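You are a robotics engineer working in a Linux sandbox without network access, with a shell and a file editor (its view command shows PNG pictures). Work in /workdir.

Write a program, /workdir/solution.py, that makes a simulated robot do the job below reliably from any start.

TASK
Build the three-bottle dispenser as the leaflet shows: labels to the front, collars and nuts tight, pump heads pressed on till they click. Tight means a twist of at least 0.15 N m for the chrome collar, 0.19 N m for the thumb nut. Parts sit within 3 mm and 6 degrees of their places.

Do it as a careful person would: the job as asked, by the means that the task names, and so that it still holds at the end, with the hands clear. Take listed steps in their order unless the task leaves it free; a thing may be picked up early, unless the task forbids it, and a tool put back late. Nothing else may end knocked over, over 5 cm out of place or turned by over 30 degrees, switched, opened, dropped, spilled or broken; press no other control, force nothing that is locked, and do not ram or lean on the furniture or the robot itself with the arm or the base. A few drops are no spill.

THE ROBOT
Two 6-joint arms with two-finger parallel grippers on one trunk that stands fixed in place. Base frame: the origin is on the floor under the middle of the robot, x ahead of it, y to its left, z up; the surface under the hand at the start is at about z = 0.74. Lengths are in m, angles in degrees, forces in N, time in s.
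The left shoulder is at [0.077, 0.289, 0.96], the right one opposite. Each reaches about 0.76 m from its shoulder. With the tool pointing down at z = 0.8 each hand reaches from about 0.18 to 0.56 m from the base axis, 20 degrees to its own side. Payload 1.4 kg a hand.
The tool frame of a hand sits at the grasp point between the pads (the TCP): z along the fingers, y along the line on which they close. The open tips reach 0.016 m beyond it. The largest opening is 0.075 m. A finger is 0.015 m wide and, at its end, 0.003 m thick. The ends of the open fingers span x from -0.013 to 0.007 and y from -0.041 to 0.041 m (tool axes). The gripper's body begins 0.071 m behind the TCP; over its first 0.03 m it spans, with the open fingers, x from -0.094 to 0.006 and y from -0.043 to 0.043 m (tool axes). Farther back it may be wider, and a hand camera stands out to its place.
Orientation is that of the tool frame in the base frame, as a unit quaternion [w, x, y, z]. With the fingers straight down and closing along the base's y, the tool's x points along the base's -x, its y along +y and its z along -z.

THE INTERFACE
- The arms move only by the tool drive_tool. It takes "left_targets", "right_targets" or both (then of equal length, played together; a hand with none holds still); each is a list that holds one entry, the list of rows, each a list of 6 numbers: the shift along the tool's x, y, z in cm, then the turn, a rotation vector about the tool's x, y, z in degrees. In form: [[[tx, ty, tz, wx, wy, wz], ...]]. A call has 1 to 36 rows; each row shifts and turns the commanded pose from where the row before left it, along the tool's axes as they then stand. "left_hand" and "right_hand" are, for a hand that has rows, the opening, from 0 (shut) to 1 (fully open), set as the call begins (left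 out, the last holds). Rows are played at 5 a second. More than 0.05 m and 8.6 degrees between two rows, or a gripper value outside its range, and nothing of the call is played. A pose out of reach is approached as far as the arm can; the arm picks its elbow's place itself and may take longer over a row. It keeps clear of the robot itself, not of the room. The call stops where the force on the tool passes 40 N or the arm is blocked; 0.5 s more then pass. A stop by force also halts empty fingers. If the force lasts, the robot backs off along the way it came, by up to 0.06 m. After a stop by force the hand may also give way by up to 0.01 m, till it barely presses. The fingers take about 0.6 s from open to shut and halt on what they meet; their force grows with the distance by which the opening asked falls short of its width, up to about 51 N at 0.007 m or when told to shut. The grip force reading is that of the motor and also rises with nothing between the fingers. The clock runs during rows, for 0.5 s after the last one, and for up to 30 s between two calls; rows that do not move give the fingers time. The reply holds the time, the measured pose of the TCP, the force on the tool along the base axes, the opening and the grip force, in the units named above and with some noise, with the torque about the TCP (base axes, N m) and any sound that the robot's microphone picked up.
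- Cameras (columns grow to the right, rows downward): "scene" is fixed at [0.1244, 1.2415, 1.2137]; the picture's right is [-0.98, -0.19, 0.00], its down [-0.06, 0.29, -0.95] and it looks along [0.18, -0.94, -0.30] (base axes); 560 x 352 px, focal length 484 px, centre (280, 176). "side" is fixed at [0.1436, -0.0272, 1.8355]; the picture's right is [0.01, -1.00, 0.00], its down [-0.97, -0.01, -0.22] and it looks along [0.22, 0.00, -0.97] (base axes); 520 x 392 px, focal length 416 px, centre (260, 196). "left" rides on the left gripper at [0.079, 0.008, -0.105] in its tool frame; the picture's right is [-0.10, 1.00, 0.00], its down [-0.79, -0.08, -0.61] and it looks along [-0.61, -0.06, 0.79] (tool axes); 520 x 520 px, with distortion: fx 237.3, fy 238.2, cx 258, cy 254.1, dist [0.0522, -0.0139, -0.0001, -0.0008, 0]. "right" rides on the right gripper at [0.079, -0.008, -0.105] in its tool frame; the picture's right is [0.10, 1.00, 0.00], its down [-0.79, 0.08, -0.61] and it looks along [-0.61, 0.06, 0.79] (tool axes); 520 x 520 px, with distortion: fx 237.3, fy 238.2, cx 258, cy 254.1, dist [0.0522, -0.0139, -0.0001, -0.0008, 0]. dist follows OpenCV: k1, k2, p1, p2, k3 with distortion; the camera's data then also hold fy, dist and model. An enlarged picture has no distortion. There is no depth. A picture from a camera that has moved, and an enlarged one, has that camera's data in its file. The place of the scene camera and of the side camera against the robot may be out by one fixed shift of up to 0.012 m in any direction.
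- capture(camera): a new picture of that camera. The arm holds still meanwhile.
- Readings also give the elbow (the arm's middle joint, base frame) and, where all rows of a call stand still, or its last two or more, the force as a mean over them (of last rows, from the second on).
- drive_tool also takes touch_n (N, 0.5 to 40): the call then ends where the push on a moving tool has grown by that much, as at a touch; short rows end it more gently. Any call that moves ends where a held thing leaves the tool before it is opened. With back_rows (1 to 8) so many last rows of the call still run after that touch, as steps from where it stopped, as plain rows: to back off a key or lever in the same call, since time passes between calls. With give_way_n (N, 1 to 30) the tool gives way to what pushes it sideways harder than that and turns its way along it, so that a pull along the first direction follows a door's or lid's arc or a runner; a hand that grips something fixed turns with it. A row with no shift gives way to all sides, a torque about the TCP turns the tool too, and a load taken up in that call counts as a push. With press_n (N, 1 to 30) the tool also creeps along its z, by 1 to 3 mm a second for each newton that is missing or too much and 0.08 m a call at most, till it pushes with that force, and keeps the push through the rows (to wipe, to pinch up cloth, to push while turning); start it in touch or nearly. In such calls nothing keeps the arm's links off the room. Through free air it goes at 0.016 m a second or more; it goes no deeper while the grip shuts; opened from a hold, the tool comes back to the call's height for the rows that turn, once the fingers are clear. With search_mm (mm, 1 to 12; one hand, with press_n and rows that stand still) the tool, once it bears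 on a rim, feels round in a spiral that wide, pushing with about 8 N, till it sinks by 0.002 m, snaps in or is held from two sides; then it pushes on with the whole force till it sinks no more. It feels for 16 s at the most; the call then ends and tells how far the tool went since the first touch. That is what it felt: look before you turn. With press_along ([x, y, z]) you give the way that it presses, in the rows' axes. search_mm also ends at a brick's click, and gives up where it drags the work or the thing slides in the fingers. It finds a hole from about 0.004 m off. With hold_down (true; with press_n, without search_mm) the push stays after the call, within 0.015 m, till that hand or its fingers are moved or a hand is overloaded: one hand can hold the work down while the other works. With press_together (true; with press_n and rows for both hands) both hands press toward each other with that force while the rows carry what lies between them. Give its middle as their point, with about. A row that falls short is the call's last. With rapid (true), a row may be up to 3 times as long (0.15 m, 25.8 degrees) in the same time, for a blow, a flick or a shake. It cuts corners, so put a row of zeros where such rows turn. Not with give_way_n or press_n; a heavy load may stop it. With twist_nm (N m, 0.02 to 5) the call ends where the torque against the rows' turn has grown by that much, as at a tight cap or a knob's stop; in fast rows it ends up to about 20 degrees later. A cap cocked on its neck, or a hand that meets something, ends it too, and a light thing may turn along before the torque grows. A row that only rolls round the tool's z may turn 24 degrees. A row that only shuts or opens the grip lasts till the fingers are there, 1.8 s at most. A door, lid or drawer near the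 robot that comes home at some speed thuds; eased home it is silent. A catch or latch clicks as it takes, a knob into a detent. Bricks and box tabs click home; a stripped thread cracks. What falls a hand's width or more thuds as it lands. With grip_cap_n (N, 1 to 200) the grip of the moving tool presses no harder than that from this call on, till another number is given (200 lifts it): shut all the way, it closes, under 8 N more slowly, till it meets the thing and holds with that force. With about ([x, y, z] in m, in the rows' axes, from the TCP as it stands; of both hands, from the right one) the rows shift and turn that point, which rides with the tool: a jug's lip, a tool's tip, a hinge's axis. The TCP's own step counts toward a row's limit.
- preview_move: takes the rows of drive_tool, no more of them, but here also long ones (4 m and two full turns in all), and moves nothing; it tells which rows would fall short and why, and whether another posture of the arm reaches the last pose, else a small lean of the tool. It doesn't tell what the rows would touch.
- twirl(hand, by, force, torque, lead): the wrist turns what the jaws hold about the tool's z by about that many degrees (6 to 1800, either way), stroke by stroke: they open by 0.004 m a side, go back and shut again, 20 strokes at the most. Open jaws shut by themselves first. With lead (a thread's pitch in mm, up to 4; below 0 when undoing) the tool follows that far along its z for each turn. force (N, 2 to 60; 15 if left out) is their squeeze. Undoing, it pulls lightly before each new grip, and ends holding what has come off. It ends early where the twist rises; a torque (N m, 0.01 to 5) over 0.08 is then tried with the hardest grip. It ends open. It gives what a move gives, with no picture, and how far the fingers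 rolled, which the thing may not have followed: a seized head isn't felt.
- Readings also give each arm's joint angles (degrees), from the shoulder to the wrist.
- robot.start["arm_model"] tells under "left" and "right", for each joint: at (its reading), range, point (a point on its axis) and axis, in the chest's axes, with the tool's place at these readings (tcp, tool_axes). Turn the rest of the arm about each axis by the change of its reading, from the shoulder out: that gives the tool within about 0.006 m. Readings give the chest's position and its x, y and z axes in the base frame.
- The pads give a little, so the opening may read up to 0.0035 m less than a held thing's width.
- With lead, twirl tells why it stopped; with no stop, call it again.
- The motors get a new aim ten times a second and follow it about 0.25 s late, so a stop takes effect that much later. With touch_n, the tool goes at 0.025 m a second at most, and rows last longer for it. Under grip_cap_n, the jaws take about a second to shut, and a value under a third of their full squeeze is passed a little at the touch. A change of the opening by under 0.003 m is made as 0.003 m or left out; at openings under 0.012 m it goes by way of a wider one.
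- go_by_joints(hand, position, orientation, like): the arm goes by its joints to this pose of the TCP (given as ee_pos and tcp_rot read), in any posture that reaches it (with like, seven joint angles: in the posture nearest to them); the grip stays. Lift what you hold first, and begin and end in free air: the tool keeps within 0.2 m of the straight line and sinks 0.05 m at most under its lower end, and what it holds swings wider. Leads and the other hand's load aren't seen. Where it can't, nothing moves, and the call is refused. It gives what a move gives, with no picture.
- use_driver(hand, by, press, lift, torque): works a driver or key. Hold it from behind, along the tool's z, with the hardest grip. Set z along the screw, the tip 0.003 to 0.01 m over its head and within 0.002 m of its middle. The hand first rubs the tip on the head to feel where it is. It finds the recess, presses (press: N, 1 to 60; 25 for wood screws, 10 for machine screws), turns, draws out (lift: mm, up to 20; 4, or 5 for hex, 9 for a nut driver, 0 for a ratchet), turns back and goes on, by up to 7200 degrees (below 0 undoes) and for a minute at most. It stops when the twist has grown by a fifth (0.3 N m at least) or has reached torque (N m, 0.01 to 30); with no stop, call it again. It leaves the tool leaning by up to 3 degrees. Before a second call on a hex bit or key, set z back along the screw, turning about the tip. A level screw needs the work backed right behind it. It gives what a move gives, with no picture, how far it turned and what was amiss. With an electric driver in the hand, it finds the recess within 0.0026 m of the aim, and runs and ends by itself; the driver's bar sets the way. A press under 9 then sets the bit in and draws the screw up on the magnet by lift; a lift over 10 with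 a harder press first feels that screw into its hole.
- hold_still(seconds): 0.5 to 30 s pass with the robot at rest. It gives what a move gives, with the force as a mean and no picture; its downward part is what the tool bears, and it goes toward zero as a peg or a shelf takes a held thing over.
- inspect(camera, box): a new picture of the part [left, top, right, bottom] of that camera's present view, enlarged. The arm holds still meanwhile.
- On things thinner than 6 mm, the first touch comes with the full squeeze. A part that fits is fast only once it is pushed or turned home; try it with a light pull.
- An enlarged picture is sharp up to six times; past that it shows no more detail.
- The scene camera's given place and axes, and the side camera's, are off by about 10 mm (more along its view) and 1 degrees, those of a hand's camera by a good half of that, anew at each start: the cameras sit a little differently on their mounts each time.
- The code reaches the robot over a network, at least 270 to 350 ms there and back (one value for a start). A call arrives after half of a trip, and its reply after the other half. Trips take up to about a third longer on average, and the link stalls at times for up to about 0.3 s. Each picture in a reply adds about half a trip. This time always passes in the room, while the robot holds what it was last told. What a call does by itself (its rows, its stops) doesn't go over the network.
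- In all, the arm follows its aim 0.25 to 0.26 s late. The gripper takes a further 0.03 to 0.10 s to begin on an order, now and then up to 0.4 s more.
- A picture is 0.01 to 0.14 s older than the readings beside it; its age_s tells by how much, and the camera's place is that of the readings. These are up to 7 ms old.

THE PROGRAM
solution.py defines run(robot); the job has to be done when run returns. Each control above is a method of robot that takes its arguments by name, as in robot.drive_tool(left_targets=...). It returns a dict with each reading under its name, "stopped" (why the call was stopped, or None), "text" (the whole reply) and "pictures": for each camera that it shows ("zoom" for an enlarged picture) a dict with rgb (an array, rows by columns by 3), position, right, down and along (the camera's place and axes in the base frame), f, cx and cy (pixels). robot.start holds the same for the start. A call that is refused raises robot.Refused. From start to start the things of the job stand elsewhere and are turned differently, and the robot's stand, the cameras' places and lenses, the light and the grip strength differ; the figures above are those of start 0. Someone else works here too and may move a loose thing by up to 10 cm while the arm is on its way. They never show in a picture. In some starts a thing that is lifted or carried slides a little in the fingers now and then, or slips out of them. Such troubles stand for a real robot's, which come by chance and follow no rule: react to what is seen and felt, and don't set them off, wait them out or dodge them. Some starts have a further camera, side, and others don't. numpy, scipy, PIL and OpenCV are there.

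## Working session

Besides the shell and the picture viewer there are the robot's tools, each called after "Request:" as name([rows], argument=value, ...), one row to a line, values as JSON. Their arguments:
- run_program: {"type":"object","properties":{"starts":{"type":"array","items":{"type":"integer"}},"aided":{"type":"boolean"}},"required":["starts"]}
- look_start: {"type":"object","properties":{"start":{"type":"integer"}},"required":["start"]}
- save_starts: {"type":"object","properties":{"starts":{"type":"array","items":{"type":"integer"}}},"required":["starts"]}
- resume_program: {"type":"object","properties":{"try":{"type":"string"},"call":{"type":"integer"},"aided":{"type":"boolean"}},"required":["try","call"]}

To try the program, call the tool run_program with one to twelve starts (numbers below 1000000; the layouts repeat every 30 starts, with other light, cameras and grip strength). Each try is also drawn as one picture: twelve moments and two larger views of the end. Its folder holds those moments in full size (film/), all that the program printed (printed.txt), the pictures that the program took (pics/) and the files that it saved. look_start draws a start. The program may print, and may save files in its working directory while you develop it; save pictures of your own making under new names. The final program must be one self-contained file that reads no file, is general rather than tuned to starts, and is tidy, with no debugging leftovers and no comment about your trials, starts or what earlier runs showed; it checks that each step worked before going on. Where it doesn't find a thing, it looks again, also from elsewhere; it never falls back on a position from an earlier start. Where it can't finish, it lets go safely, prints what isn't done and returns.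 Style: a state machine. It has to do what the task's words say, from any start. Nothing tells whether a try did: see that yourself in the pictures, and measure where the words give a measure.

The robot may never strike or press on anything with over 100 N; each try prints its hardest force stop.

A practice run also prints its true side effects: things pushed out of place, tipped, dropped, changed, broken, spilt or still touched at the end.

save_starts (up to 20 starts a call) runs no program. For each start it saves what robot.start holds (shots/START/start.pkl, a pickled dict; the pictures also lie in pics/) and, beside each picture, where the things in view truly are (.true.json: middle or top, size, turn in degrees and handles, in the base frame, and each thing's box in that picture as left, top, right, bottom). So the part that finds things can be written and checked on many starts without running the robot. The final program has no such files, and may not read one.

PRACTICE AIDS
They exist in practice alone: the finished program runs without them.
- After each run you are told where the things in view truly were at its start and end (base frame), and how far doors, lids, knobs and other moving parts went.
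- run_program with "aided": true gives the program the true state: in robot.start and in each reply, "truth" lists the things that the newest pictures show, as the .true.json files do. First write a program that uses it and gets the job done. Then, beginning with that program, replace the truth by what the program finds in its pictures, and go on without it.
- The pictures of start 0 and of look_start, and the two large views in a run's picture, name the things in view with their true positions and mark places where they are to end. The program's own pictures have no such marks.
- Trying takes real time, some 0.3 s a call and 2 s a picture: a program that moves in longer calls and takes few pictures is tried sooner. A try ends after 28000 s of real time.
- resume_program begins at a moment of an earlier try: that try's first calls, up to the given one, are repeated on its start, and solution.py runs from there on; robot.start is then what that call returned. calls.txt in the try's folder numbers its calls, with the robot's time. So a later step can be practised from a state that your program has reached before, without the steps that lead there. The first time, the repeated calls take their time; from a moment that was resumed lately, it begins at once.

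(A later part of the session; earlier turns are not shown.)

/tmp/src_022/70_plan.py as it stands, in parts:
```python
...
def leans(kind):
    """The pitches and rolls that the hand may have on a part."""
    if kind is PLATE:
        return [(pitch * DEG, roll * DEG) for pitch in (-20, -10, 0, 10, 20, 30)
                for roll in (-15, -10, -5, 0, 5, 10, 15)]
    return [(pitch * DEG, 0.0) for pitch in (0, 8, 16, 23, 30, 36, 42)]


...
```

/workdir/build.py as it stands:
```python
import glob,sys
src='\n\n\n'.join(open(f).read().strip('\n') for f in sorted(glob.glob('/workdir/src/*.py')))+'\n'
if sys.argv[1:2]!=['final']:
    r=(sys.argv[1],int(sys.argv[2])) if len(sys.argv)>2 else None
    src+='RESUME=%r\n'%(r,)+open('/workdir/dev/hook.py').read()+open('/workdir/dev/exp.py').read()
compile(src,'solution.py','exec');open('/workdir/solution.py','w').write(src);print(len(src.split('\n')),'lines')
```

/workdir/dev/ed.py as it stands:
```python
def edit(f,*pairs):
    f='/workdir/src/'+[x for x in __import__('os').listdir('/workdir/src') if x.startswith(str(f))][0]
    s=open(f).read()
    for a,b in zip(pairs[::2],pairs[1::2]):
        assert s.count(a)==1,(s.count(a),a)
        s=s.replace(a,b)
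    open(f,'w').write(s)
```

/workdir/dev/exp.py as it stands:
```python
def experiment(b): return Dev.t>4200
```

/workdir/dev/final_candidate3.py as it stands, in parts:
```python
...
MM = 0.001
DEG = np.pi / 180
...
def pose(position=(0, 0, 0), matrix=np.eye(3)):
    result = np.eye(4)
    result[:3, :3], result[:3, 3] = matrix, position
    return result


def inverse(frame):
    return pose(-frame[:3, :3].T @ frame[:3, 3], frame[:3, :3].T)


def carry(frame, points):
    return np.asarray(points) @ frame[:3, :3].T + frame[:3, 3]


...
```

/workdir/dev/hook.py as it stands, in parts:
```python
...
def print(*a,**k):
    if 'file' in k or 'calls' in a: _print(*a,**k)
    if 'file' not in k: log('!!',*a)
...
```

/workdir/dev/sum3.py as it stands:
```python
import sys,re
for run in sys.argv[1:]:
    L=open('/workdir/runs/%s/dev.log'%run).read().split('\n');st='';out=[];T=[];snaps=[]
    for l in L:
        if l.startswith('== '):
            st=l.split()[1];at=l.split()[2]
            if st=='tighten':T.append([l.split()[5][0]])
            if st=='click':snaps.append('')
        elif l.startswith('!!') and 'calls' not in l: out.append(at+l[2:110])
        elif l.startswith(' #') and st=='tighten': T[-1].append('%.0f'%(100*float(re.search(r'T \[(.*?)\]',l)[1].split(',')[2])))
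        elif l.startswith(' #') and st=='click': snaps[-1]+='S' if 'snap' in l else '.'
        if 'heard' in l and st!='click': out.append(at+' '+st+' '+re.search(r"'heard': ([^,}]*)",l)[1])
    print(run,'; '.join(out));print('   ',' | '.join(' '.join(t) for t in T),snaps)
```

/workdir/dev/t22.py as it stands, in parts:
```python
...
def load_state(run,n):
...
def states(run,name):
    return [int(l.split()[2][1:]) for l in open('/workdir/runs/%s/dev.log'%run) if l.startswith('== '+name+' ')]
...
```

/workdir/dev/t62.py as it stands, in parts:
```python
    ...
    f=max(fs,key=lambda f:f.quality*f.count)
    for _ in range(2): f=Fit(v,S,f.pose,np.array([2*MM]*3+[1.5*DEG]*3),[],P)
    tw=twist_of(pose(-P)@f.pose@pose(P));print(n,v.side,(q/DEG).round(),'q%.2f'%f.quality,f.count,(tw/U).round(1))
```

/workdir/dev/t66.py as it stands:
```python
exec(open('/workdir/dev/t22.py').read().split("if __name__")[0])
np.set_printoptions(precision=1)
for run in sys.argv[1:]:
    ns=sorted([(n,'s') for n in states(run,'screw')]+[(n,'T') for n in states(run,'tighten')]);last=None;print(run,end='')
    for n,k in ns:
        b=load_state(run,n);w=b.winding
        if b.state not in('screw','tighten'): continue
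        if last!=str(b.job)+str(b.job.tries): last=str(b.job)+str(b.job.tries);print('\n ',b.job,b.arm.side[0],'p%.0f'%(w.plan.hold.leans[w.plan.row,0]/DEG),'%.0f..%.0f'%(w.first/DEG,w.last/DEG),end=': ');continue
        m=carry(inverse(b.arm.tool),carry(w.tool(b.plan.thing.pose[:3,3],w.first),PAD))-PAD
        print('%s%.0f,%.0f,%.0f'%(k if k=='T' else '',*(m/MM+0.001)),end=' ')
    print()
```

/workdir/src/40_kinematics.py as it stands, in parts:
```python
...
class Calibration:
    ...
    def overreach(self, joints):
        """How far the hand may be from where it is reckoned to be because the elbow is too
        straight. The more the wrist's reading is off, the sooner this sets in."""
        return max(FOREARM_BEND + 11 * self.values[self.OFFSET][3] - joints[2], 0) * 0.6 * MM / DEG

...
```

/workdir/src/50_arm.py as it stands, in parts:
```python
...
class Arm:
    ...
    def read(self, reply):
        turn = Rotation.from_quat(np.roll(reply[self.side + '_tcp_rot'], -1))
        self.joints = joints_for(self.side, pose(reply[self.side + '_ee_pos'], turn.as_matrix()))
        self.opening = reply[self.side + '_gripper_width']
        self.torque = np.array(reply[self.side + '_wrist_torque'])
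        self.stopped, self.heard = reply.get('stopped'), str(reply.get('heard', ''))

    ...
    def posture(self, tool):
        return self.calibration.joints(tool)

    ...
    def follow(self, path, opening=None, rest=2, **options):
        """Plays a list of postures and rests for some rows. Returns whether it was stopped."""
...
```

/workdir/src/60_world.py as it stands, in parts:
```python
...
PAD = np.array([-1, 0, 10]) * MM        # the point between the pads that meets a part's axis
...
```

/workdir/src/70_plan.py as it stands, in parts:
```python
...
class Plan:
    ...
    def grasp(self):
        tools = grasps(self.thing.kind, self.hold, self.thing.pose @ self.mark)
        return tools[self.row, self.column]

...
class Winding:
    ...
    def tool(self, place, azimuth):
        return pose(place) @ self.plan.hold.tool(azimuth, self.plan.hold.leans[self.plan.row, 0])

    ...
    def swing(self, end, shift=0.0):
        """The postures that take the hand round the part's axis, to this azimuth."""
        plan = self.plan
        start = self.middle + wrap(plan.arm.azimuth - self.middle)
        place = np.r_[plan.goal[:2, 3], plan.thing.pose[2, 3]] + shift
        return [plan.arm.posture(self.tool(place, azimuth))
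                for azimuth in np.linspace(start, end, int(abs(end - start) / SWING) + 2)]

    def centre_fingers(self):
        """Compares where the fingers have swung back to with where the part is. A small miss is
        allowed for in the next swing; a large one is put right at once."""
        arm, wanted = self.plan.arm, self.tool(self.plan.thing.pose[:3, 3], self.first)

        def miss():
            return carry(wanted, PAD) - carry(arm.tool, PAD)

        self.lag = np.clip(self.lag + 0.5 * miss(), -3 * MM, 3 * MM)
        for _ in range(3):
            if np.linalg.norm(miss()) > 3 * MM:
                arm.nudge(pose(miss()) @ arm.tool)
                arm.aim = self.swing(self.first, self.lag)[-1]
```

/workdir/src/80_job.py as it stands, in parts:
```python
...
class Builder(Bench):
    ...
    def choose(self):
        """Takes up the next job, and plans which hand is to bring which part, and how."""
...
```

```bash
cd /workdir && sed -i 's/        for _ in range(3):\n            if np.linalg.norm(miss/X/' src/70_plan.py && python3 - <<'E'
exec(open('/workdir/dev/ed.py').read())
edit(70,'''        for _ in range(3):
            if np.linalg.norm(miss())''','''        for _ in range(2):
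            if np.linalg.norm(miss())''')
E
cat > dev/t67.py <<'E'
exec(open('/workdir/dev/t22.py').read().split("if __name__")[0])
for run in sys.argv[1:]:
    for n in states(run,'approach')[:22]:
        b=load_state(run,n)
        if b.state!='approach': continue
        def d(p):
            a=p.arm;g=p.grasp();t=p.goal@inverse(p.thing.pose)@g
            return '%s p%.0f %s c%.1f j3 %.0f/%.0f over %.0f/%.0f'%(a.side[0],p.hold.leans[p.row,0]/DEG,'seat' if p.seated else 'stop',p.cost,a.posture(g)[2]/DEG,a.posture(t)[2]/DEG,a.calibration.overreach(a.posture(g))/MM,a.calibration.overreach(a.posture(t))/MM)
        old=d(b.plan);b.choose();print(run,n,b.job,'|',old,'->',d(b.plan))
E
python3 dev/t67.py 033_start72 > /tmp/a.txt 2>&1 & python3 dev/t67.py 032_start67 > /tmp/b.txt 2>&1; wait; cut -c12- /tmp/a.txt | head -9; cut -c12- /tmp/b.txt
```

```text
 76 bottle at 62 mm | l p8 seat c0.3 j3 128/84 over 0/0 -> l p8 seat c0.3 j3 128/84 over 0/0
 103 bottle at 0 mm | l p16 seat c0.5 j3 122/83 over 0/0 -> l p16 seat c0.5 j3 122/83 over 0/0
 133 bottle at -62 mm | l p16 seat c0.7 j3 119/68 over 0/0 -> l p16 seat c0.7 j3 119/68 over 0/0
 159 pump at 62 mm | r p30 seat c2.2 j3 89/74 over 0/0 -> r p36 seat c2.5 j3 86/84 over 0/0
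 179 pump at 0 mm | r p23 seat c2.0 j3 77/79 over 0/0 -> r p30 seat c2.3 j3 85/91 over 0/0
 199 pump at -62 mm | r p23 seat c1.9 j3 82/89 over 0/0 -> r p23 seat c1.9 j3 82/89 over 0/0
 226 collar at 62 mm | r p30 seat c3.7 j3 123/75 over 0/0 -> l p30 seat c3.9 j3 60/110 over 0/0
 598 collar at 62 mm | r p30 seat c5.0 j3 124/75 over 0/0 -> r p36 seat c5.4 j3 131/85 over 0/0
most recent call last):
rkdir/dev/t67.py", line 9, in <module>
.plan);b.choose();print(run,n,b.job,'|',old,'->',d(b.plan))
       ~~~~~~~~^^
rkdir/src/80_job.py", line 195, in choose
plan.cost > min(SHIFT * (1 + job.shifts), HOPELESS) for plan in plans):
^^^^^^^^^^^^^^^^^^^^^^^^^^^^^^^^^^^^^^^^^^^^^^^^^^^^^^^^^^^^^^^^^^^^^^
rkdir/src/80_job.py", line 195, in <genexpr>
plan.cost > min(SHIFT * (1 + job.shifts), HOPELESS) for plan in plans):
                             ^^^^^^^^^^
ror: 'Job' object has no attribute 'shifts'
```

```bash
cd /workdir && sed -i 's/old=d(b.plan);/old=d(b.plan);b.job.shifts=0;/' dev/t67.py; python3 dev/t67.py 032_start67 2>&1 | cut -c12-; python3 build.py
```

```text
 73 bottle at 62 mm | l p16 seat c0.4 j3 132/77 over 0/0 -> l p16 seat c0.4 j3 132/77 over 0/0
 99 bottle at 0 mm | l p-20 seat c1.7 j3 107/69 over 0/0 -> l p-20 seat c1.7 j3 107/69 over 0/0
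 129 bottle at -62 mm | l p23 seat c0.9 j3 109/58 over 0/0 -> l p30 seat c1.0 j3 114/73 over 0/0
 148 pump at 62 mm | r p30 seat c2.5 j3 71/68 over 0/0 -> r p30 seat c2.5 j3 71/68 over 0/0
 171 pump at 0 mm | r p30 seat c2.4 j3 71/84 over 0/0 -> r p30 seat c2.4 j3 71/84 over 0/0
 190 pump at -62 mm | r p30 seat c2.5 j3 69/91 over 0/0 -> r p30 seat c2.5 j3 69/91 over 0/0
 212 collar at 62 mm | r p30 seat c3.8 j3 99/70 over 0/0 -> r p30 seat c3.8 j3 99/70 over 0/0
 275 collar at 0 mm | r p23 seat c3.4 j3 116/73 over 0/0 -> r p23 seat c3.4 j3 116/73 over 0/0
 333 collar at -62 mm | r p16 seat c3.2 j3 113/73 over 0/0 -> r p16 seat c3.2 j3 113/72 over 0/0
 379 plate at 0 mm | l p10 seat c12.3 j3 61/56 over 0/0 -> l p10 seat c8.9 j3 67/61 over 0/0
 410 plate at 0 mm | l p20 stop c15.2 j3 129/82 over 0/0 -> l p20 seat c9.8 j3 121/62 over 0/0
 430 plate at 0 mm | l p10 seat c12.0 j3 71/56 over 0/0 -> l p20 seat c7.6 j3 71/70 over 0/0
 456 nut at 116 mm | l p30 seat c3.3 j3 68/102 over 0/0 -> l p30 seat c3.3 j3 68/102 over 0/0
 535 nut at -116 mm | r p16 seat c2.7 j3 143/83 over 0/0 -> r p16 seat c2.7 j3 143/83 over 0/0
 610 head at 62 mm | l p23 seat c1.0 j3 80/84 over 0/0 -> l p23 seat c1.0 j3 80/84 over 0/0
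 632 head at 0 mm | r p23 seat c1.1 j3 123/67 over 0/0 -> r p23 seat c1.1 j3 123/67 over 0/0
 651 head at -62 mm | r p16 seat c1.0 j3 131/68 over 0/0 -> r p16 seat c1.0 j3 131/68 over 0/0
2395 lines
```

Request:
run_program(starts=[72,71,97,98], aided=true)

```text
start 72: the program ran to its end; ended at 1910 s after 759 calls; force stops 0; side effects: none; picture: runs/038_start72/film.png
truly, at the start (base frame, m): square shampoo bottle middle [0.309, 0.365, 0.789], turned -53.0 degrees; white pump middle [0.55, -0.202, 0.795], turned -90.0 degrees; square body wash bottle middle [0.317, 0.451, 0.789], turned -126.0 degrees; white pump middle [0.55, -0.25, 0.795], turned -90.0 degrees; square hand soap bottle middle [0.366, 0.257, 0.789], turned 46.0 degrees; white pump middle [0.55, -0.298, 0.795], turned -90.0 degrees; locking plate middle [0.532, 0.348, 0.754], turned -91.0 degrees; chrome collar middle [0.414, -0.133, 0.747], turned -110.0 degrees; pump head middle [0.338, -0.178, 0.75], turned -51.0 degrees; chrome collar middle [0.478, -0.239, 0.747], turned -123.0 degrees; pump head middle [0.372, -0.255, 0.75], turned -95.0 degrees; chrome collar middle [0.394, -0.368, 0.747], turned -71.0 degrees; pump head middle [0.401, -0.309, 0.75], turned -89.0 degrees; thumb nut middle [0.332, -0.092, 0.747], turned 116.0 degrees; thumb nut middle [0.296, -0.311, 0.747], turned -72.0 degrees; dispenser stand middle [0.42, 0.05, 0.795], turned -90.0 degrees
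truly, at the end (base frame, m): square shampoo bottle middle [0.42, 0.113, 0.795], turned -90.0 degrees; white pump middle [0.421, 0.051, 0.825], turned -116.0 degrees; square body wash bottle middle [0.42, 0.051, 0.795], turned -90.0 degrees; white pump middle [0.421, -0.01, 0.825], turned -151.0 degrees; square hand soap bottle middle [0.42, -0.011, 0.795], turned -90.0 degrees; white pump middle [0.421, 0.113, 0.825], turned -106.0 degrees; locking plate middle [0.42, 0.051, 0.834], turned -90.0 degrees; chrome collar middle [0.42, 0.113, 0.842], turned -159.0 degrees; pump head middle [0.412, 0.113, 0.874], turned -90.0 degrees; chrome collar middle [0.42, -0.011, 0.842], turned -73.0 degrees; pump head middle [0.411, -0.01, 0.874], turned -91.0 degrees; chrome collar middle [0.42, 0.051, 0.842], turned -94.0 degrees; pump head middle [0.411, 0.051, 0.874], turned -91.0 degrees; thumb nut middle [0.42, 0.167, 0.843], turned 133.0 degrees; thumb nut middle [0.42, -0.065, 0.843], turned 33.0 degrees
calls 759 time 1910.3 real 2657

start 71: the program ran to its end; ended at 2079 s after 948 calls; force stops 0; side effects: none; picture: runs/038_start71/film.png
truly, at the start (base frame, m): square shampoo bottle middle [0.428, 0.334, 0.789], turned -76.0 degrees; white pump middle [0.6, -0.202, 0.795], turned -90.0 degrees; square body wash bottle middle [0.347, 0.447, 0.789], turned -41.0 degrees; white pump middle [0.6, -0.25, 0.795], turned -90.0 degrees; square hand soap bottle middle [0.475, 0.242, 0.789], turned 175.0 degrees; white pump middle [0.6, -0.298, 0.795], turned -90.0 degrees; locking plate middle [0.58, 0.35, 0.754], turned -90.0 degrees; chrome collar middle [0.533, -0.188, 0.747], turned -114.0 degrees; pump head middle [0.402, -0.16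, 0.75], turned -117.0 degrees; chrome collar middle [0.561, -0.124, 0.747], turned 115.0 degrees; pump head middle [0.443, -0.254, 0.75], turned -84.0 degrees; chrome collar middle [0.548, -0.289, 0.747], turned -92.0 degrees; pump head middle [0.435, -0.369, 0.75], turned 135.0 degrees; thumb nut middle [0.314, -0.193, 0.747], turned -98.0 degrees; thumb nut middle [0.363, -0.266, 0.747], turned -35.0 degrees
truly, at the end (base frame, m): square shampoo bottle middle [0.471, 0.113, 0.795], turned -91.0 degrees; white pump middle [0.472, 0.052, 0.825], turned -46.0 degrees; square body wash bottle middle [0.471, 0.051, 0.795], turned -91.0 degrees; white pump middle [0.471, -0.011, 0.825], turned -119.0 degrees; square hand soap bottle middle [0.471, -0.011, 0.795], turned -90.0 degrees; white pump middle [0.471, 0.113, 0.825], turned -91.0 degrees; locking plate middle [0.47, 0.05, 0.834], turned -90.0 degrees; chrome collar middle [0.471, 0.113, 0.842], turned -98.0 degrees; pump head middle [0.462, 0.113, 0.874], turned -89.0 degrees; chrome collar middle [0.471, 0.051, 0.842], turned 114.0 degrees; pump head middle [0.462, 0.052, 0.874], turned -91.0 degrees; chrome collar middle [0.471, -0.011, 0.842], turned -53.0 degrees; pump head middle [0.462, -0.011, 0.874], turned -90.0 degrees; thumb nut middle [0.471, 0.167, 0.843], turned -98.0 degrees; thumb nut middle [0.471, -0.065, 0.843], turned 30.0 degrees
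calls 948 time 2079.0 real 3292

start 97: the program ran to its end; ended at 1929 s after 817 calls; force stops 0; side effects: none; picture: runs/038_start97/film.png
truly, at the start (base frame, m): square shampoo bottle middle [0.324, 0.174, 0.789], turned -56.0 degrees; white pump middle [0.6, -0.252, 0.795], turned -90.0 degrees; square body wash bottle middle [0.32, 0.376, 0.789], turned 123.0 degrees; white pump middle [0.6, -0.3, 0.795], turned -90.0 degrees; square hand soap bottle middle [0.451, 0.255, 0.789], turned -101.0 degrees; white pump middle [0.6, -0.348, 0.795], turned -90.0 degrees; locking plate middle [0.581, 0.296, 0.754], turned -90.0 degrees; chrome collar middle [0.533, -0.222, 0.747], turned -90.0 degrees; pump head middle [0.333, -0.124, 0.75], turned -135.0 degrees; chrome collar middle [0.43, -0.211, 0.747], turned -100.0 degrees; pump head middle [0.36, -0.245, 0.75], turned -101.0 degrees; chrome collar middle [0.442, -0.382, 0.747], turned 28.0 degrees; pump head middle [0.426, -0.304, 0.75], turned -107.0 degrees; thumb nut middle [0.349, -0.191, 0.747], turned -116.0 degrees; thumb nut middle [0.307, -0.353, 0.747], turned -106.0 degrees; dispenser stand middle [0.47, 0.0, 0.795], turned -90.0 degrees
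truly, at the end (base frame, m): square shampoo bottle middle [0.47, 0.062, 0.795], turned -89.0 degrees; white pump middle [0.471, 0.001, 0.825], turned -33.0 degrees; square body wash bottle middle [0.47, 0.001, 0.795], turned -90.0 degrees; white pump middle [0.471, -0.061, 0.825], turned -36.0 degrees; square hand soap bottle middle [0.47, -0.061, 0.795], turned -90.0 degrees; white pump middle [0.471, 0.062, 0.825], turned -71.0 degrees; locking plate middle [0.47, 0.0, 0.834], turned -91.0 degrees; chrome collar middle [0.47, 0.062, 0.842], turned -59.0 degrees; pump head middle [0.461, 0.062, 0.874], turned -91.0 degrees; chrome collar middle [0.47, -0.061, 0.842], turned -77.0 degrees; pump head middle [0.461, -0.061, 0.874], turned -90.0 degrees; chrome collar middle [0.47, 0.001, 0.842], turned 103.0 degrees; pump head middle [0.461, 0.001, 0.874], turned -91.0 degrees; thumb nut middle [0.47, 0.116, 0.843], turned -136.0 degrees; thumb nut middle [0.47, -0.116, 0.843], turned 11.0 degrees
calls 817 time 1928.7 real 2915

start 98: the program ran to its end; ended at 2045 s after 895 calls; force stops 0; side effects: none; picture: runs/038_start98/film.png
truly, at the start (base frame, m): square shampoo bottle middle [0.341, 0.284, 0.789], turned -66.0 degrees; white pump middle [0.6, -0.202, 0.795], turned -90.0 degrees; square body wash bottle middle [0.345, 0.494, 0.789], turned 120.0 degrees; white pump middle [0.6, -0.25, 0.795], turned -90.0 degrees; square hand soap bottle middle [0.387, 0.14, 0.789], turned 4.0 degrees; white pump middle [0.6, -0.298, 0.795], turned -90.0 degrees; locking plate middle [0.58, 0.35, 0.754], turned -90.0 degrees; chrome collar middle [0.623, -0.064, 0.747], turned -69.0 degrees; pump head middle [0.419, -0.165, 0.75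], turned -96.0 degrees; chrome collar middle [0.509, -0.217, 0.747], turned -83.0 degrees; pump head middle [0.436, -0.23, 0.75], turned -82.0 degrees; chrome collar middle [0.488, -0.304, 0.747], turned 132.0 degrees; pump head middle [0.419, -0.302, 0.75], turned -80.0 degrees; thumb nut middle [0.315, -0.144, 0.747], turned -115.0 degrees; thumb nut middle [0.354, -0.27, 0.747], turned -81.0 degrees; dispenser stand middle [0.47, 0.05, 0.795], turned -90.0 degrees
truly, at the end (base frame, m): square shampoo bottle middle [0.47, 0.113, 0.795], turned -90.0 degrees; white pump middle [0.471, 0.052, 0.825], turned -72.0 degrees; square body wash bottle middle [0.47, 0.051, 0.795], turned -90.0 degrees; white pump middle [0.471, -0.01, 0.825], turned -87.0 degrees; square hand soap bottle middle [0.47, -0.011, 0.795], turned -91.0 degrees; white pump middle [0.47, 0.113, 0.825], turned -74.0 degrees; locking plate middle [0.47, 0.052, 0.834], turned -90.0 degrees; chrome collar middle [0.47, -0.011, 0.842], turned -79.0 degrees; pump head middle [0.461, 0.113, 0.874], turned -90.0 degrees; chrome collar middle [0.47, 0.113, 0.842], turned -67.0 degrees; pump head middle [0.461, 0.052, 0.874], turned -91.0 degrees; chrome collar middle [0.47, 0.051, 0.842], turned 161.0 degrees; pump head middle [0.461, -0.01, 0.874], turned -90.0 degrees; thumb nut middle [0.47, 0.167, 0.843], turned -129.0 degrees; thumb nut middle [0.471, -0.065, 0.843], turned -15.0 degrees
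calls 895 time 2044.6 real 3198
```

```bash
cd /workdir; python3 dev/sum3.py 038_start72 038_start71 038_start97 038_start98; python3 dev/t66.py 038_start72 038_start71 | sed 's/-0,/0,/g; s/-0 /0 /g'
```

```text
038_start72 @265 approach: the collar is not where it was; @758 The dispenser is built.
    c -3 18 35 28 49 | c -1 5 5 5 6 7 7 4 7 -2 2 8 3 2 6 6 13 19 29 39 | c 4 29 28 38 47 | c 1 4 4 3 4 3 1 0 5 6 10 18 40 47 | n -4 4 6 4 6 4 3 6 11 12 20 15 0 9 34 45 | n -7 4 6 5 8 1 9 7 11 10 18 31 39 53 ['S.', 'S.', '.S.']
038_start71 @947 The dispenser is built.
    c -3 7 2 6 4 3 5 6 7 3 4 -1 6 5 5 4 5 6 4 6 | c 0 3 4 2 4 6 8 5 4 7 6 3 3 6 4 5 2 4 4 4 | c 2 5 9 6 5 -1 5 9 6 4 3 4 6 7 4 2 6 6 2 4 | c 0 3 3 5 3 3 2 2 3 2 2 5 3 6 5 3 6 5 4 9 | c -5 6 8 13 16 22 35 47 | c -2 2 7 3 4 5 -1 3 3 5 2 1 3 5 3 3 5 5 2 4 | c -2 1 1 4 7 2 6 3 4 1 3 4 6 5 3 3 4 5 4 1 | c -3 27 32 45 | c 2 5 1 5 3 6 5 7 6 5 6 9 4 5 5 3 3 7 10 5 | c -4 11 10 20 30 49 | n -2 5 10 9 5 9 8 5 7 9 6 1 7 4 8 4 6 5 6 9 | n -3 4 6 8 5 8 8 7 8 10 6 9 5 10 17 17 30 41 50 | n -3 6 2 3 8 4 7 5 4 5 4 7 4 3 2 5 7 6 2 -1 | n -1 3 4 4 6 4 7 5 3 7 1 3 4 5 4 6 6 3 5 4 | n -5 7 3 3 6 5 3 4 3 3 6 5 4 7 6 3 9 5 6 5 | n -7 5 3 6 6 7 9 7 4 7 5 8 14 21 35 48 ['S.', 'S.', 'S.']
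038_start97 @816 The dispenser is built.
    c -4 4 4 7 5 1 4 7 5 3 6 5 8 3 4 9 8 5 4 3 | c -4 4 3 3 1 3 5 7 2 -1 5 3 2 3 7 4 6 4 7 11 | c 0 6 9 12 20 22 37 52 | c -4 5 2 7 4 5 6 4 3 1 3 5 4 5 9 4 7 5 6 5 | c -3 4 5 3 3 7 6 7 5 6 6 8 3 2 3 5 9 1 6 1 | c 1 0 6 6 7 9 14 33 44 | c -6 2 6 6 4 4 4 1 2 8 4 3 1 8 4 9 21 33 44 | n 0 5 2 2 2 9 5 7 4 9 8 7 7 4 7 4 8 3 5 4 | n -6 5 6 1 6 7 7 6 3 7 8 4 2 6 8 8 3 5 6 2 | n 0 9 8 15 20 30 37 42 60 | n -1 5 6 9 8 6 2 7 6 13 16 27 37 47 ['S.', 'S.', 'S.']
038_start98 @894 The dispenser is built.
    c -3 0 4 5 7 3 4 4 4 5 5 5 3 6 7 6 5 6 4 7 | c -1 5 3 3 5 1 4 2 8 4 4 7 8 3 4 6 1 4 6 5 | c -6 8 4 2 -1 3 3 2 7 4 6 2 8 4 1 6 2 7 3 15 | c -5 5 5 8 13 19 39 48 | c -4 5 5 7 7 4 3 7 4 6 3 7 2 5 5 5 9 8 4 5 | c -3 3 3 6 1 3 4 7 6 4 3 4 2 5 7 6 7 7 3 7 | c -6 7 7 8 20 34 42 49 | c -2 6 6 7 3 5 6 9 7 4 10 7 9 5 10 7 4 1 5 8 | c 1 15 10 18 21 34 42 54 | n -2 5 7 1 8 4 8 10 5 7 3 8 5 11 8 1 5 5 2 6 | n -2 5 7 9 12 23 31 38 48 | n 1 5 3 3 5 8 2 2 8 5 2 7 4 5 6 3 5 5 7 4 | n -4 5 7 6 3 5 6 7 5 6 7 7 4 6 9 1 7 2 3 3 | n -3 6 4 4 4 6 5 5 3 6 6 9 14 24 34 43 ['S.', 'S.', 'S.']
038_start72
  collar at 62 mm l p30 50..-126: 1,0,1 0,0,2 0,-1,0 0,0,1 0,-1,0 0,0,0 T0,1,-1 
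  collar at 0 mm r p23 116..-20: -1,0,-2 1,2,1 2,4,3 2,4,3 3,3,5 1,1,1 1,2,2 T2,4,3 T2,4,4 
  collar at -62 mm r p23 138..-22: 0,3,4 0,2,2 0,2,2 1,2,3 0,-2,-1 1,1,2 T0,1,2 
  nut at 116 mm l p16 2..-126: 3,0,0 2,0,0 2,1,1 1,1,-1 0,0,-1 2,0,0 2,0,1 2,0,0 2,0,-1 1,0,0 2,0,2 2,0,0 2,-1,1 -2,-1,-1 0,-1,0 -1,-1,-1 T1,0,0 
  nut at -116 mm r p8 115..35: 0,0,0 0,-1,1 1,0,0 0,1,2 0,0,0 0,0,0 0,-1,0 1,0,0 0,0,0 0,2,0 0,0,0 0,1,0 0,-1,0 0,0,1 1,0,-1 0,1,0 0,-1,0 0,0,0 0,0,0 1,1,0 -1,1,0 0,0,0 2,-1,0 1,0,-1 0,1,1 0,0,0 1,0,0 T0,0,1 
038_start71
  collar at 62 mm r p36 94..-2: 1,0,-2 1,0,-1 0,0,0 -1,0,-1 0,0,0 -2,-1,-1 2,0,0 T0,0,1 T0,-1,-1 T1,1,1 T0,-1,0 T0,-1,0 
  collar at 0 mm r p30 109..-27: 0,0,1 0,1,1 0,0,0 1,0,0 -1,-2,-1 0,2,1 T1,0,-1 T0,1,-1 -1,-3,1 T4,5,4 
  collar at -62 mm r p36 117..-35: 2,3,3 3,3,3 2,4,3 -1,-2,-1 -1,0,2 -1,-1,0 T0,1,1 T-1,2,0 
  nut at 116 mm l p30 11..-109: 3,1,2 -2,0,1 0,1,0 -1,-1,0 0,1,0 0,1,1 1,1,0 -1,1,0 0,1,0 -1,2,0 -1,1,0 0,2,0 -1,2,0 -1,2,0 -1,2,-1 -1,2,1 0,2,0 T0,2,0 T-1,2,-1 
  nut at -116 mm r p16 126..-2: 1,3,3 1,3,3 1,3,4 1,4,4 1,3,4 1,3,4 1,3,4 0,3,3 0,3,4 1,3,5 1,4,3 1,3,5 1,4,4 1,3,4 T0,3,3 T1,4,4 T1,3,3 T0,3,3 
```

```bash
cd /workdir && n=$(grep -n "== unhand.*nut -116" runs/038_start71/dev.log | head -1 | cut -d: -f1); sed -n "$((n)),$((n+40))p" runs/038_start71/dev.log | grep -v "^==" | cut -c1-170 | sed 's/grip=32 twist=0.2//; s/tilt0.0.*vs truth/vs/'
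```

```text
 #708 1571s r n12 [-0.4  3.3  0.6]  open=0 F [-1.8 -1.6  2.4] T [0.07, 0.05, 0.02] w24.7 f33   
 #709 1576s r n20 [ 2.7 -8.6 -2.2] open=0.504 F [-3.3 -0.9  0.1] T [0.02, 0.03, 0.04] w37.6 f0   
  v710 nut q0.95 n78 sh1.00 d [ 0.6 -2.1 -0.8  0.   0.   0. ] at [   0.5 -118.1  102.7] vs [-4.5 -1.8 -0.3] yaw 0 (tilt 0)
 #711 1578s r n4 [2.5 3.9 0.5]  F [ 2.6  1.5 -0.1] T [0.0, 0.0, 0.0] w37.6 f0   
 #712 1580s r n4 [-0.4 -2.9 -3.6]  F [-2.5 -0.9 -0.5] T [0.02, -0.01, -0.03] w37.6 f0   
 #713 1585s r n21 [-5.1  6.2  2.2]  open=0 F [-2.5 -0.9  0.6] T [-0.03, 0.05, 0.07] w24.7 f30   
 #714 1590s r n20 [  3.7 -10.7  -1.9] open=0.504 F [-1.9  0.1  0.5] T [-0.04, -0.03, 0.02] w37.6 f0   
  v715 nut q0.94 n76 sh1.00 d [ 0.8 -2.4 -0.3  0.   0.   0. ] at [   0.7 -118.4  102.4] vs [-4.3 -2.  -0.6] yaw 0 (tilt 0)
 #716 1592s r n4 [-0.1  2.7  4.3]  F [ 2.1  1.4 -0. ] T [-0.01, 0.02, 0.02] w37.6 f0   
 #717 1594s r n4 [-0.9 -3.4 -2.7]  F [-2.6 -1.3 -0.5] T [-0.02, -0.04, -0.02] w37.6 f0   
 #718 1599s r n21 [-5.   4.9  0.1]  open=0 F [-2.  -1.3 -0.3] T [-0.02, 0.06, 0.07] w23.2 f30   
 #719 1604s r n20 [  5.7 -11.1  -0.3] open=0.504 F [-0.6 -0.3  0.8] T [0.01, 0.01, -0.01] w38.4 f0   
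  v720 nut q0.91 n74 sh1.00 d [ 0.8 -1.8 -0.5  0.   0.   0. ] at [   0.8 -117.9  101.9] vs [-4.3 -1.5 -0.1] yaw 0 (tilt 0)
 #721 1607s r n4 [0.1 2.6 1.9]  F [2.7 1.9 0.1] T [-0.02, -0.02, -0.01] w38.4 f0   
 #722 1608s r n4 [-1.  -3.3 -2. ]  F [-2.7 -1.4 -0.1] T [-0.02, 0.01, -0.02] w38.4 f0   
 #723 1614s r n21 [-5.2  4.2 -0.2]  open=0 F [-3.1 -1.7  1.5] T [-0.01, 0.05, 0.04] w23.2 f28   
 #724 1619s r n20 [  6.2 -11.6  -0.2] open=0.504 F [-1.5 -0.3 -0.7] T [0.02, 0.04, -0.01] w38.4 f0   
  v725 nut q0.94 n77 sh1.00 d [ 0.6 -1.9 -0.6  0.   0.   0. ] at [   0.6 -117.9  101.3] vs [-4.5 -1.6 -0.7] yaw 0 (tilt 0)
 #726 1621s r n4 [1.6 3.5 3. ]  F [3.  1.6 0. ] T [-0.01, 0.0, -0.01] w38.4 f0   
 #727 1623s r n4 [-0.4 -4.2 -2.9]  F [-2.6 -1.1 -0. ] T [-0.02, -0.04, -0.03] w38.4 f0   
 #728 1628s r n21 [-5.5  4.  -0.1]  open=0 F [-4.5 -2.3 -1.8] T [0.16, -0.05, 0.05] w23.2 f27   
 #729 1633s r n20 [  6.2 -12.   -0.2] open=0.504 F [-3.4 -1.1 -1.3] T [0.01, -0.04, 0.01] w38.4 f0   
  v730 nut q0.94 n77 sh1.00 d [ 0.7 -2.4 -0.5  0.   0.   0. ] at [   0.7 -118.4  100.8] vs [-4.4 -2.  -1.2] yaw 0 (tilt 0)
 #731 1635s r n4 [0.5 3.3 4.5]  F [ 2.4  1.5 -0.1] T [-0.01, -0.01, -0.01] w38.4 f0   
 #732 1637s r n4 [-1.3 -3.4 -3.3]  F [-2.9 -1.5 -0.3] T [-0.05, -0.04, 0.04] w38.4 f0   
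 #733 1642s r n21 [-5.5  4.  -0.1]  open=0 F [-3.7 -2.6 -2.3] T [0.08, -0.06, 0.04] w23.9 f30   
 #734 1648s r n20 [  6.2 -12.   -0.2] open=0.504 F [ 0.6 -0.1  0.4] T [-0.01, -0.01, -0.03] w38.0 f0   
  v735 nut q0.93 n76 sh1.00 d [ 0.6 -1.7 -0.1  0.   0.   0. ] at [   0.6 -117.7  100.8] vs [-4.4 -1.4 -0.2] yaw 0 (tilt 0)
```

```bash
cd /workdir && python3 - <<'E'
s=open('/workdir/src/70_plan.py').read()
a=s.index('    def centre_fingers(self):')
s=s[:a]+'''    def centre_fingers(self):
        """Makes up for how far from the part the fingers have come to rest, at once if it is far.
        A little of it is put down to the lag; any more shifts the strokes as well."""
        arm, wanted = self.plan.arm, self.tool(self.plan.thing.pose[:3, 3], self.first)
        for _ in range(3):
            miss = carry(wanted, PAD) - carry(arm.tool, PAD)
            shift = self.lag + miss / 2
            self.lag = np.clip(shift, -4 * MM, 4 * MM)
            arm.aim = arm.posture(pose(self.lag - shift) @ arm.calibration.tool(arm.aim))
            if np.linalg.norm(miss) < 5 * MM:
                break
            arm.follow(self.swing(self.first, self.lag)[-1:])
'''
open('/workdir/src/70_plan.py','w').write(s)
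E
python3 build.py
```

```text
2394 lines
```

Request:
run_program(starts=[101,91,93,107], aided=true)

```text
start 101: the program ran to its end; ended at 1934 s after 861 calls; force stops 0; side effects: none; picture: runs/039_start101/film.png
truly, at the start (base frame, m): square shampoo bottle middle [0.428, 0.334, 0.789], turned -76.0 degrees; white pump middle [0.6, -0.202, 0.795], turned -90.0 degrees; square body wash bottle middle [0.347, 0.447, 0.789], turned -41.0 degrees; white pump middle [0.6, -0.25, 0.795], turned -90.0 degrees; square hand soap bottle middle [0.475, 0.242, 0.789], turned 175.0 degrees; white pump middle [0.6, -0.298, 0.795], turned -90.0 degrees; locking plate middle [0.58, 0.35, 0.754], turned -90.0 degrees; chrome collar middle [0.533, -0.188, 0.747], turned -114.0 degrees; pump head middle [0.402, -0.16, 0.75], turned -117.0 degrees; chrome collar middle [0.56, -0.124, 0.747], turned 115.0 degrees; pump head middle [0.443, -0.254, 0.75], turned -84.0 degrees; chrome collar middle [0.548, -0.29, 0.747], turned -92.0 degrees; pump head middle [0.435, -0.369, 0.75], turned 135.0 degrees; thumb nut middle [0.314, -0.193, 0.747], turned -99.0 degrees; thumb nut middle [0.363, -0.267, 0.747], turned -35.0 degrees; dispenser stand middle [0.47, 0.05, 0.795], turned -90.0 degrees
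truly, at the end (base frame, m): square shampoo bottle middle [0.471, 0.114, 0.795], turned -89.0 degrees; white pump middle [0.472, 0.052, 0.825], turned -28.0 degrees; square body wash bottle middle [0.471, 0.052, 0.795], turned -91.0 degrees; white pump middle [0.47, -0.011, 0.825], turned -144.0 degrees; square hand soap bottle middle [0.47, -0.011, 0.795], turned -90.0 degrees; white pump middle [0.471, 0.113, 0.825], turned -90.0 degrees; locking plate middle [0.47, 0.052, 0.834], turned -90.0 degrees; chrome collar middle [0.471, 0.114, 0.842], turned -98.0 degrees; pump head middle [0.462, 0.113, 0.874], turned -90.0 degrees; chrome collar middle [0.471, 0.052, 0.842], turned 119.0 degrees; pump head middle [0.462, 0.052, 0.874], turned -91.0 degrees; chrome collar middle [0.47, -0.011, 0.842], turned -59.0 degrees; pump head middle [0.46, -0.011, 0.874], turned -90.0 degrees; thumb nut middle [0.471, 0.167, 0.843], turned -95.0 degrees; thumb nut middle [0.471, -0.065, 0.843], turned 28.0 degrees
calls 861 time 1934.0 real 3056

start 91: the program ran to its end; ended at 2076 s after 945 calls; force stops 0; side effects: none; picture: runs/039_start91/film.png
truly, at the start (base frame, m): square shampoo bottle middle [0.453, 0.366, 0.789], turned -99.0 degrees; white pump middle [0.65, -0.202, 0.795], turned -90.0 degrees; square body wash bottle middle [0.421, 0.477, 0.789], turned -130.0 degrees; white pump middle [0.65, -0.25, 0.795], turned -90.0 degrees; square hand soap bottle middle [0.446, 0.253, 0.789], turned -106.0 degrees; white pump middle [0.65, -0.298, 0.795], turned -90.0 degrees; locking plate middle [0.63, 0.35, 0.754], turned -90.0 degrees; chrome collar middle [0.535, -0.121, 0.747], turned -115.0 degrees; pump head middle [0.441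, -0.083, 0.75], turned 147.0 degrees; chrome collar middle [0.55, -0.253, 0.747], turned -87.0 degrees; pump head middle [0.479, -0.201, 0.75], turned -95.0 degrees; chrome collar middle [0.491, -0.298, 0.747], turned -110.0 degrees; pump head middle [0.399, -0.358, 0.75], turned -102.0 degrees; thumb nut middle [0.372, -0.151, 0.747], turned 44.0 degrees; thumb nut middle [0.409, -0.299, 0.747], turned 165.0 degrees; dispenser stand middle [0.52, 0.05, 0.795], turned -90.0 degrees
truly, at the end (base frame, m): square shampoo bottle middle [0.521, 0.113, 0.795], turned -90.0 degrees; white pump middle [0.522, 0.113, 0.825], turned -29.0 degrees; square body wash bottle middle [0.521, 0.052, 0.795], turned -90.0 degrees; white pump middle [0.522, -0.009, 0.825], turned -97.0 degrees; square hand soap bottle middle [0.521, -0.01, 0.795], turned -90.0 degrees; white pump middle [0.522, 0.052, 0.825], turned -77.0 degrees; locking plate middle [0.521, 0.051, 0.834], turned -91.0 degrees; chrome collar middle [0.521, -0.01, 0.842], turned -169.0 degrees; pump head middle [0.512, 0.113, 0.874], turned -90.0 degrees; chrome collar middle [0.521, 0.052, 0.842], turned -61.0 degrees; pump head middle [0.512, 0.052, 0.874], turned -91.0 degrees; chrome collar middle [0.521, 0.113, 0.842], turned -43.0 degrees; pump head middle [0.512, -0.009, 0.874], turned -90.0 degrees; thumb nut middle [0.521, 0.167, 0.843], turned 67.0 degrees; thumb nut middle [0.521, -0.065, 0.843], turned -117.0 degrees
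calls 945 time 2075.3 real 3329

start 93: the program ran to its end; ended at 2000 s after 784 calls; force stops 0; side effects: none; picture: runs/039_start93/film.png
truly, at the start (base frame, m): square shampoo bottle middle [0.306, 0.316, 0.789], turned -56.0 degrees; white pump middle [0.55, -0.252, 0.795], turned -90.0 degrees; square body wash bottle middle [0.326, 0.492, 0.789], turned 81.0 degrees; white pump middle [0.55, -0.3, 0.795], turned -90.0 degrees; square hand soap bottle middle [0.336, 0.111, 0.789], turned -121.0 degrees; white pump middle [0.55, -0.348, 0.795], turned -90.0 degrees; locking plate middle [0.53, 0.3, 0.754], turned -90.0 degrees; chrome collar middle [0.497, -0.172, 0.747], turned -88.0 degrees; pump head middle [0.288, -0.22, 0.75], turned -110.0 degrees; chrome collar middle [0.429, -0.194, 0.747], turned -99.0 degrees; pump head middle [0.389, -0.284, 0.75], turned -90.0 degrees; chrome collar middle [0.378, -0.375, 0.747], turned -105.0 degrees; pump head middle [0.317, -0.302, 0.75], turned -48.0 degrees; thumb nut middle [0.298, -0.141, 0.747], turned -35.0 degrees; thumb nut middle [0.301, -0.383, 0.747], turned -41.0 degrees; dispenser stand middle [0.42, 0.0, 0.795], turned -90.0 degrees
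truly, at the end (base frame, m): square shampoo bottle middle [0.421, 0.063, 0.795], turned -90.0 degrees; white pump middle [0.421, 0.0, 0.825], turned -29.0 degrees; square body wash bottle middle [0.42, 0.0, 0.795], turned -90.0 degrees; white pump middle [0.42, -0.061, 0.825], turned -137.0 degrees; square hand soap bottle middle [0.42, -0.061, 0.795], turned -91.0 degrees; white pump middle [0.421, 0.062, 0.825], turned -77.0 degrees; locking plate middle [0.42, 0.001, 0.834], turned -90.0 degrees; chrome collar middle [0.421, 0.063, 0.842], turned -103.0 degrees; pump head middle [0.411, -0.061, 0.874], turned -90.0 degrees; chrome collar middle [0.42, 0.0, 0.842], turned -66.0 degrees; pump head middle [0.412, 0.063, 0.874], turned -91.0 degrees; chrome collar middle [0.42, -0.061, 0.842], turned -49.0 degrees; pump head middle [0.411, 0.001, 0.874], turned -90.0 degrees; thumb nut middle [0.42, 0.117, 0.843], turned -66.0 degrees; thumb nut middle [0.42, -0.115, 0.843], turned 67.0 degrees
calls 784 time 1999.5 real 2825

start 107: the program ran to its end; ended at 1896 s after 814 calls; force stops 0; side effects: none; picture: runs/039_start107/film.png
truly, at the start (base frame, m): square shampoo bottle middle [0.276, 0.336, 0.789], turned -62.0 degrees; white pump middle [0.55, -0.202, 0.795], turned -90.0 degrees; square body wash bottle middle [0.33, 0.435, 0.789], turned -85.0 degrees; white pump middle [0.55, -0.25, 0.795], turned -90.0 degrees; square hand soap bottle middle [0.374, 0.258, 0.789], turned -90.0 degrees; white pump middle [0.55, -0.298, 0.795], turned -90.0 degrees; locking plate middle [0.531, 0.354, 0.754], turned -90.0 degrees; chrome collar middle [0.419, -0.183, 0.747], turned -97.0 degrees; pump head middle [0.321, -0.085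, 0.75], turned -91.0 degrees; chrome collar middle [0.434, -0.128, 0.747], turned 29.0 degrees; pump head middle [0.344, -0.146, 0.75], turned -95.0 degrees; chrome collar middle [0.486, -0.201, 0.747], turned -74.0 degrees; pump head middle [0.369, -0.269, 0.75], turned -20.0 degrees; thumb nut middle [0.305, -0.202, 0.747], turned -119.0 degrees; thumb nut middle [0.316, -0.299, 0.747], turned -81.0 degrees; dispenser stand middle [0.42, 0.05, 0.795], turned -90.0 degrees
truly, at the end (base frame, m): square shampoo bottle middle [0.421, 0.112, 0.795], turned -90.0 degrees; white pump middle [0.421, 0.051, 0.825], turned -103.0 degrees; square body wash bottle middle [0.42, 0.051, 0.795], turned -91.0 degrees; white pump middle [0.421, -0.012, 0.825], turned -106.0 degrees; square hand soap bottle middle [0.42, -0.012, 0.795], turned -91.0 degrees; white pump middle [0.421, 0.111, 0.825], turned -154.0 degrees; locking plate middle [0.42, 0.05, 0.834], turned -90.0 degrees; chrome collar middle [0.421, 0.112, 0.842], turned 159.0 degrees; pump head middle [0.412, -0.012, 0.874], turned -90.0 degrees; chrome collar middle [0.42, 0.051, 0.842], turned -52.0 degrees; pump head middle [0.411, 0.111, 0.874], turned -90.0 degrees; chrome collar middle [0.42, -0.012, 0.842], turned -31.0 degrees; pump head middle [0.411, 0.051, 0.874], turned -90.0 degrees; thumb nut middle [0.421, 0.167, 0.843], turned -132.0 degrees; thumb nut middle [0.42, -0.065, 0.843], turned 36.0 degrees
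calls 814 time 1895.7 real 2855
```

```bash
cd /workdir; sed -i "s/' | '.join(' '.join(t) for t in T)/' | '.join(' '.join(t[:2]+['..']+t[-3:]) if int(t[-1])>20 else '.' for t in T)/" dev/sum3.py; python3 dev/sum3.py 039_start101 039_start91 039_start93 039_start107; python3 dev/t66.py 039_start101 039_start91 | sed 's/-0,/0,/g; s/-0 /0 /g'; python3 build.py final; cp solution.py dev/final_candidate4.py; sed -n 1,60p solution.py; awk 'length>104' solution.py; python3 -m pyflakes solution.py 2>&1 | head
```

```text
039_start101 @576 approach: the nut is not where it was; @860 The dispenser is built.
    . | . | . | . | c 1 .. 19 37 41 | . | . | c -1 .. 32 40 52 | . | c -2 .. 24 33 43 | . | n -1 .. 22 34 53 | n -8 .. 25 37 51 ['S.', 'S.', 'S.']
039_start91 @944 The dispenser is built.
    . | c -1 .. 7 21 45 | . | . | . | c -2 .. 41 40 58 | . | . | . | c -2 .. 21 38 51 | n -5 .. 2 34 48 | . | . | . | n -4 .. 22 32 43 ['S.', 'S.', 'S.']
039_start93 @126 bring: the left hand did not arrive (stopped in row 7 (left hand): the held thing left the tool; the comman; @783 The dispenser is built.
    c 0 .. 33 40 51 | . | c -1 .. 21 27 46 | c -1 .. -1 29 57 | n 3 .. 3 34 50 | n -4 .. 23 42 50 ['S.', '.S.', 'S.']
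039_start107 @601 approach: the nut is not where it was; @812 The dispenser is built.
    . | . | c -1 .. 22 38 52 | . | c 0 .. 34 37 50 | . | c -1 .. 27 38 49 | n -5 .. 30 40 51 | n -7 .. 6 37 50 ['S.', 'S.', 'S.']
039_start101
  collar at 62 mm r p36 93..-3: -1,1,-4 0,2,-3 0,1,0 0,-1,-1 0,-1,0 0,0,0 1,1,-1 T0,-1,0 T1,0,0 T0,-1,0 T0,0,0 T0,1,-1 
  collar at 0 mm r p30 110..-26: 2,4,1 0,3,3 0,0,0 0,1,1 1,-1,0 0,0,0 T0,0,0 T0,-1,0 T-1,0,1 
  collar at -62 mm r p36 117..-27: -2,1,-3 1,0,0 0,0,0 1,0,0 -2,0,1 0,0,-1 T0,1,0 T0,-2,-1 
  nut at 116 mm l p30 12..-108: 2,2,1 2,2,1 1,1,0 0,0,1 1,1,0 0,0,0 0,0,0 0,-1,0 -1,0,0 0,0,0 -1,0,0 0,1,0 1,-1,-1 0,-1,1 0,0,-1 1,0,0 0,0,0 T0,0,0 T0,1,0 
  nut at -116 mm r p16 133..-51: 1,4,-2 1,1,0 -1,1,0 0,0,-1 0,0,0 -1,1,-1 0,0,0 1,0,0 0,-1,0 0,-1,0 0,1,1 T-1,0,0 
039_start91
  collar at 62 mm l p23 65..-103: 3,0,0 0,1,1 -1,-1,-3 3,1,3 -1,1,0 T1,0,0 T0,0,0 
  collar at 0 mm r p36 84..-12: 2,3,-2 1,1,-2 1,1,0 0,1,1 1,0,-1 0,1,-1 0,0,-1 0,1,0 T0,0,0 T0,0,1 T0,-1,0 T-1,-2,0 
  collar at -62 mm r p36 101..-35: 0,0,-3 0,0,-2 0,1,-1 0,0,0 -1,-2,-1 T0,1,1 T-1,0,-1 T0,1,0 T2,0,3 
  nut at 116 mm l p23 1..-111: 2,-1,0 0,-2,-3 1,0,1 -1,0,0 -1,-1,-2 0,0,2 2,-1,2 1,1,1 0,1,-1 1,-1,1 0,0,1 -1,0,0 0,0,0 -2,0,0 0,0,0 0,-1,1 -1,-1,0 3,2,2 T-1,-1,1 
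  nut at -116 mm r p23 102..-2: -1,-1,-3 -2,-3,-2 2,2,2 0,1,-1 1,0,2 -1,0,1 1,-1,0 0,0,0 0,-1,0 1,-1,0 1,1,0 1,-1,-1 0,0,0 -1,0,-1 1,0,1 0,-1,0 0,0,0 0,0,-1 T1,-1,0 T1,0,-1 T0,-1,-1 T1,0,-1 
2270 lines
"""Assembles the three-bottle soap dispenser in the leaflet's order.

Each arm first calibrates itself against the dispenser stand with its hand camera. Then a
state machine fetches the parts one by one: bottles, pumps, collars, plate, nuts, heads.
Parts are measured by fitting their outlines to the pictures, before they are gripped,
in the fingers, and again once they are in place.

Lengths are in metres. A pose is a 4 x 4 matrix. A part's frame has its origin in the
middle of its underside, z up, and its label or spout toward -x.
"""
import copy
import itertools

import cv2
import numpy as np
from scipy import ndimage
from scipy.sparse.csgraph import dijkstra
from scipy.spatial import ConvexHull
from scipy.spatial.transform import Rotation

MM = 0.001
DEG = np.pi / 180
TABLE = 0.74
UP = np.array([0.0, 0.0, 1.0])


# ------------------------------------------------------------------------------ geometry

def rotation(vector):
    return cv2.Rodrigues(np.array(vector, float))[0]


def rotation_vector(matrix):
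    return Rotation.from_matrix(matrix[:3, :3]).as_rotvec()


def pose(position=(0, 0, 0), matrix=np.eye(3)):
    result = np.eye(4)
    result[:3, :3], result[:3, 3] = matrix, position
    return result


def inverse(frame):
    return pose(-frame[:3, :3].T @ frame[:3, 3], frame[:3, :3].T)


def carry(frame, points):
    return np.asarray(points) @ frame[:3, :3].T + frame[:3, 3]


def step(twist):
    """The pose made of a shift and a rotation vector."""
    return pose(twist[:3], rotation(twist[3:]))


def twist_of(frame):
    return np.r_[frame[:3, 3], rotation_vector(frame)]


def about(point, vector):
python3.13: No module named pyflakes
```

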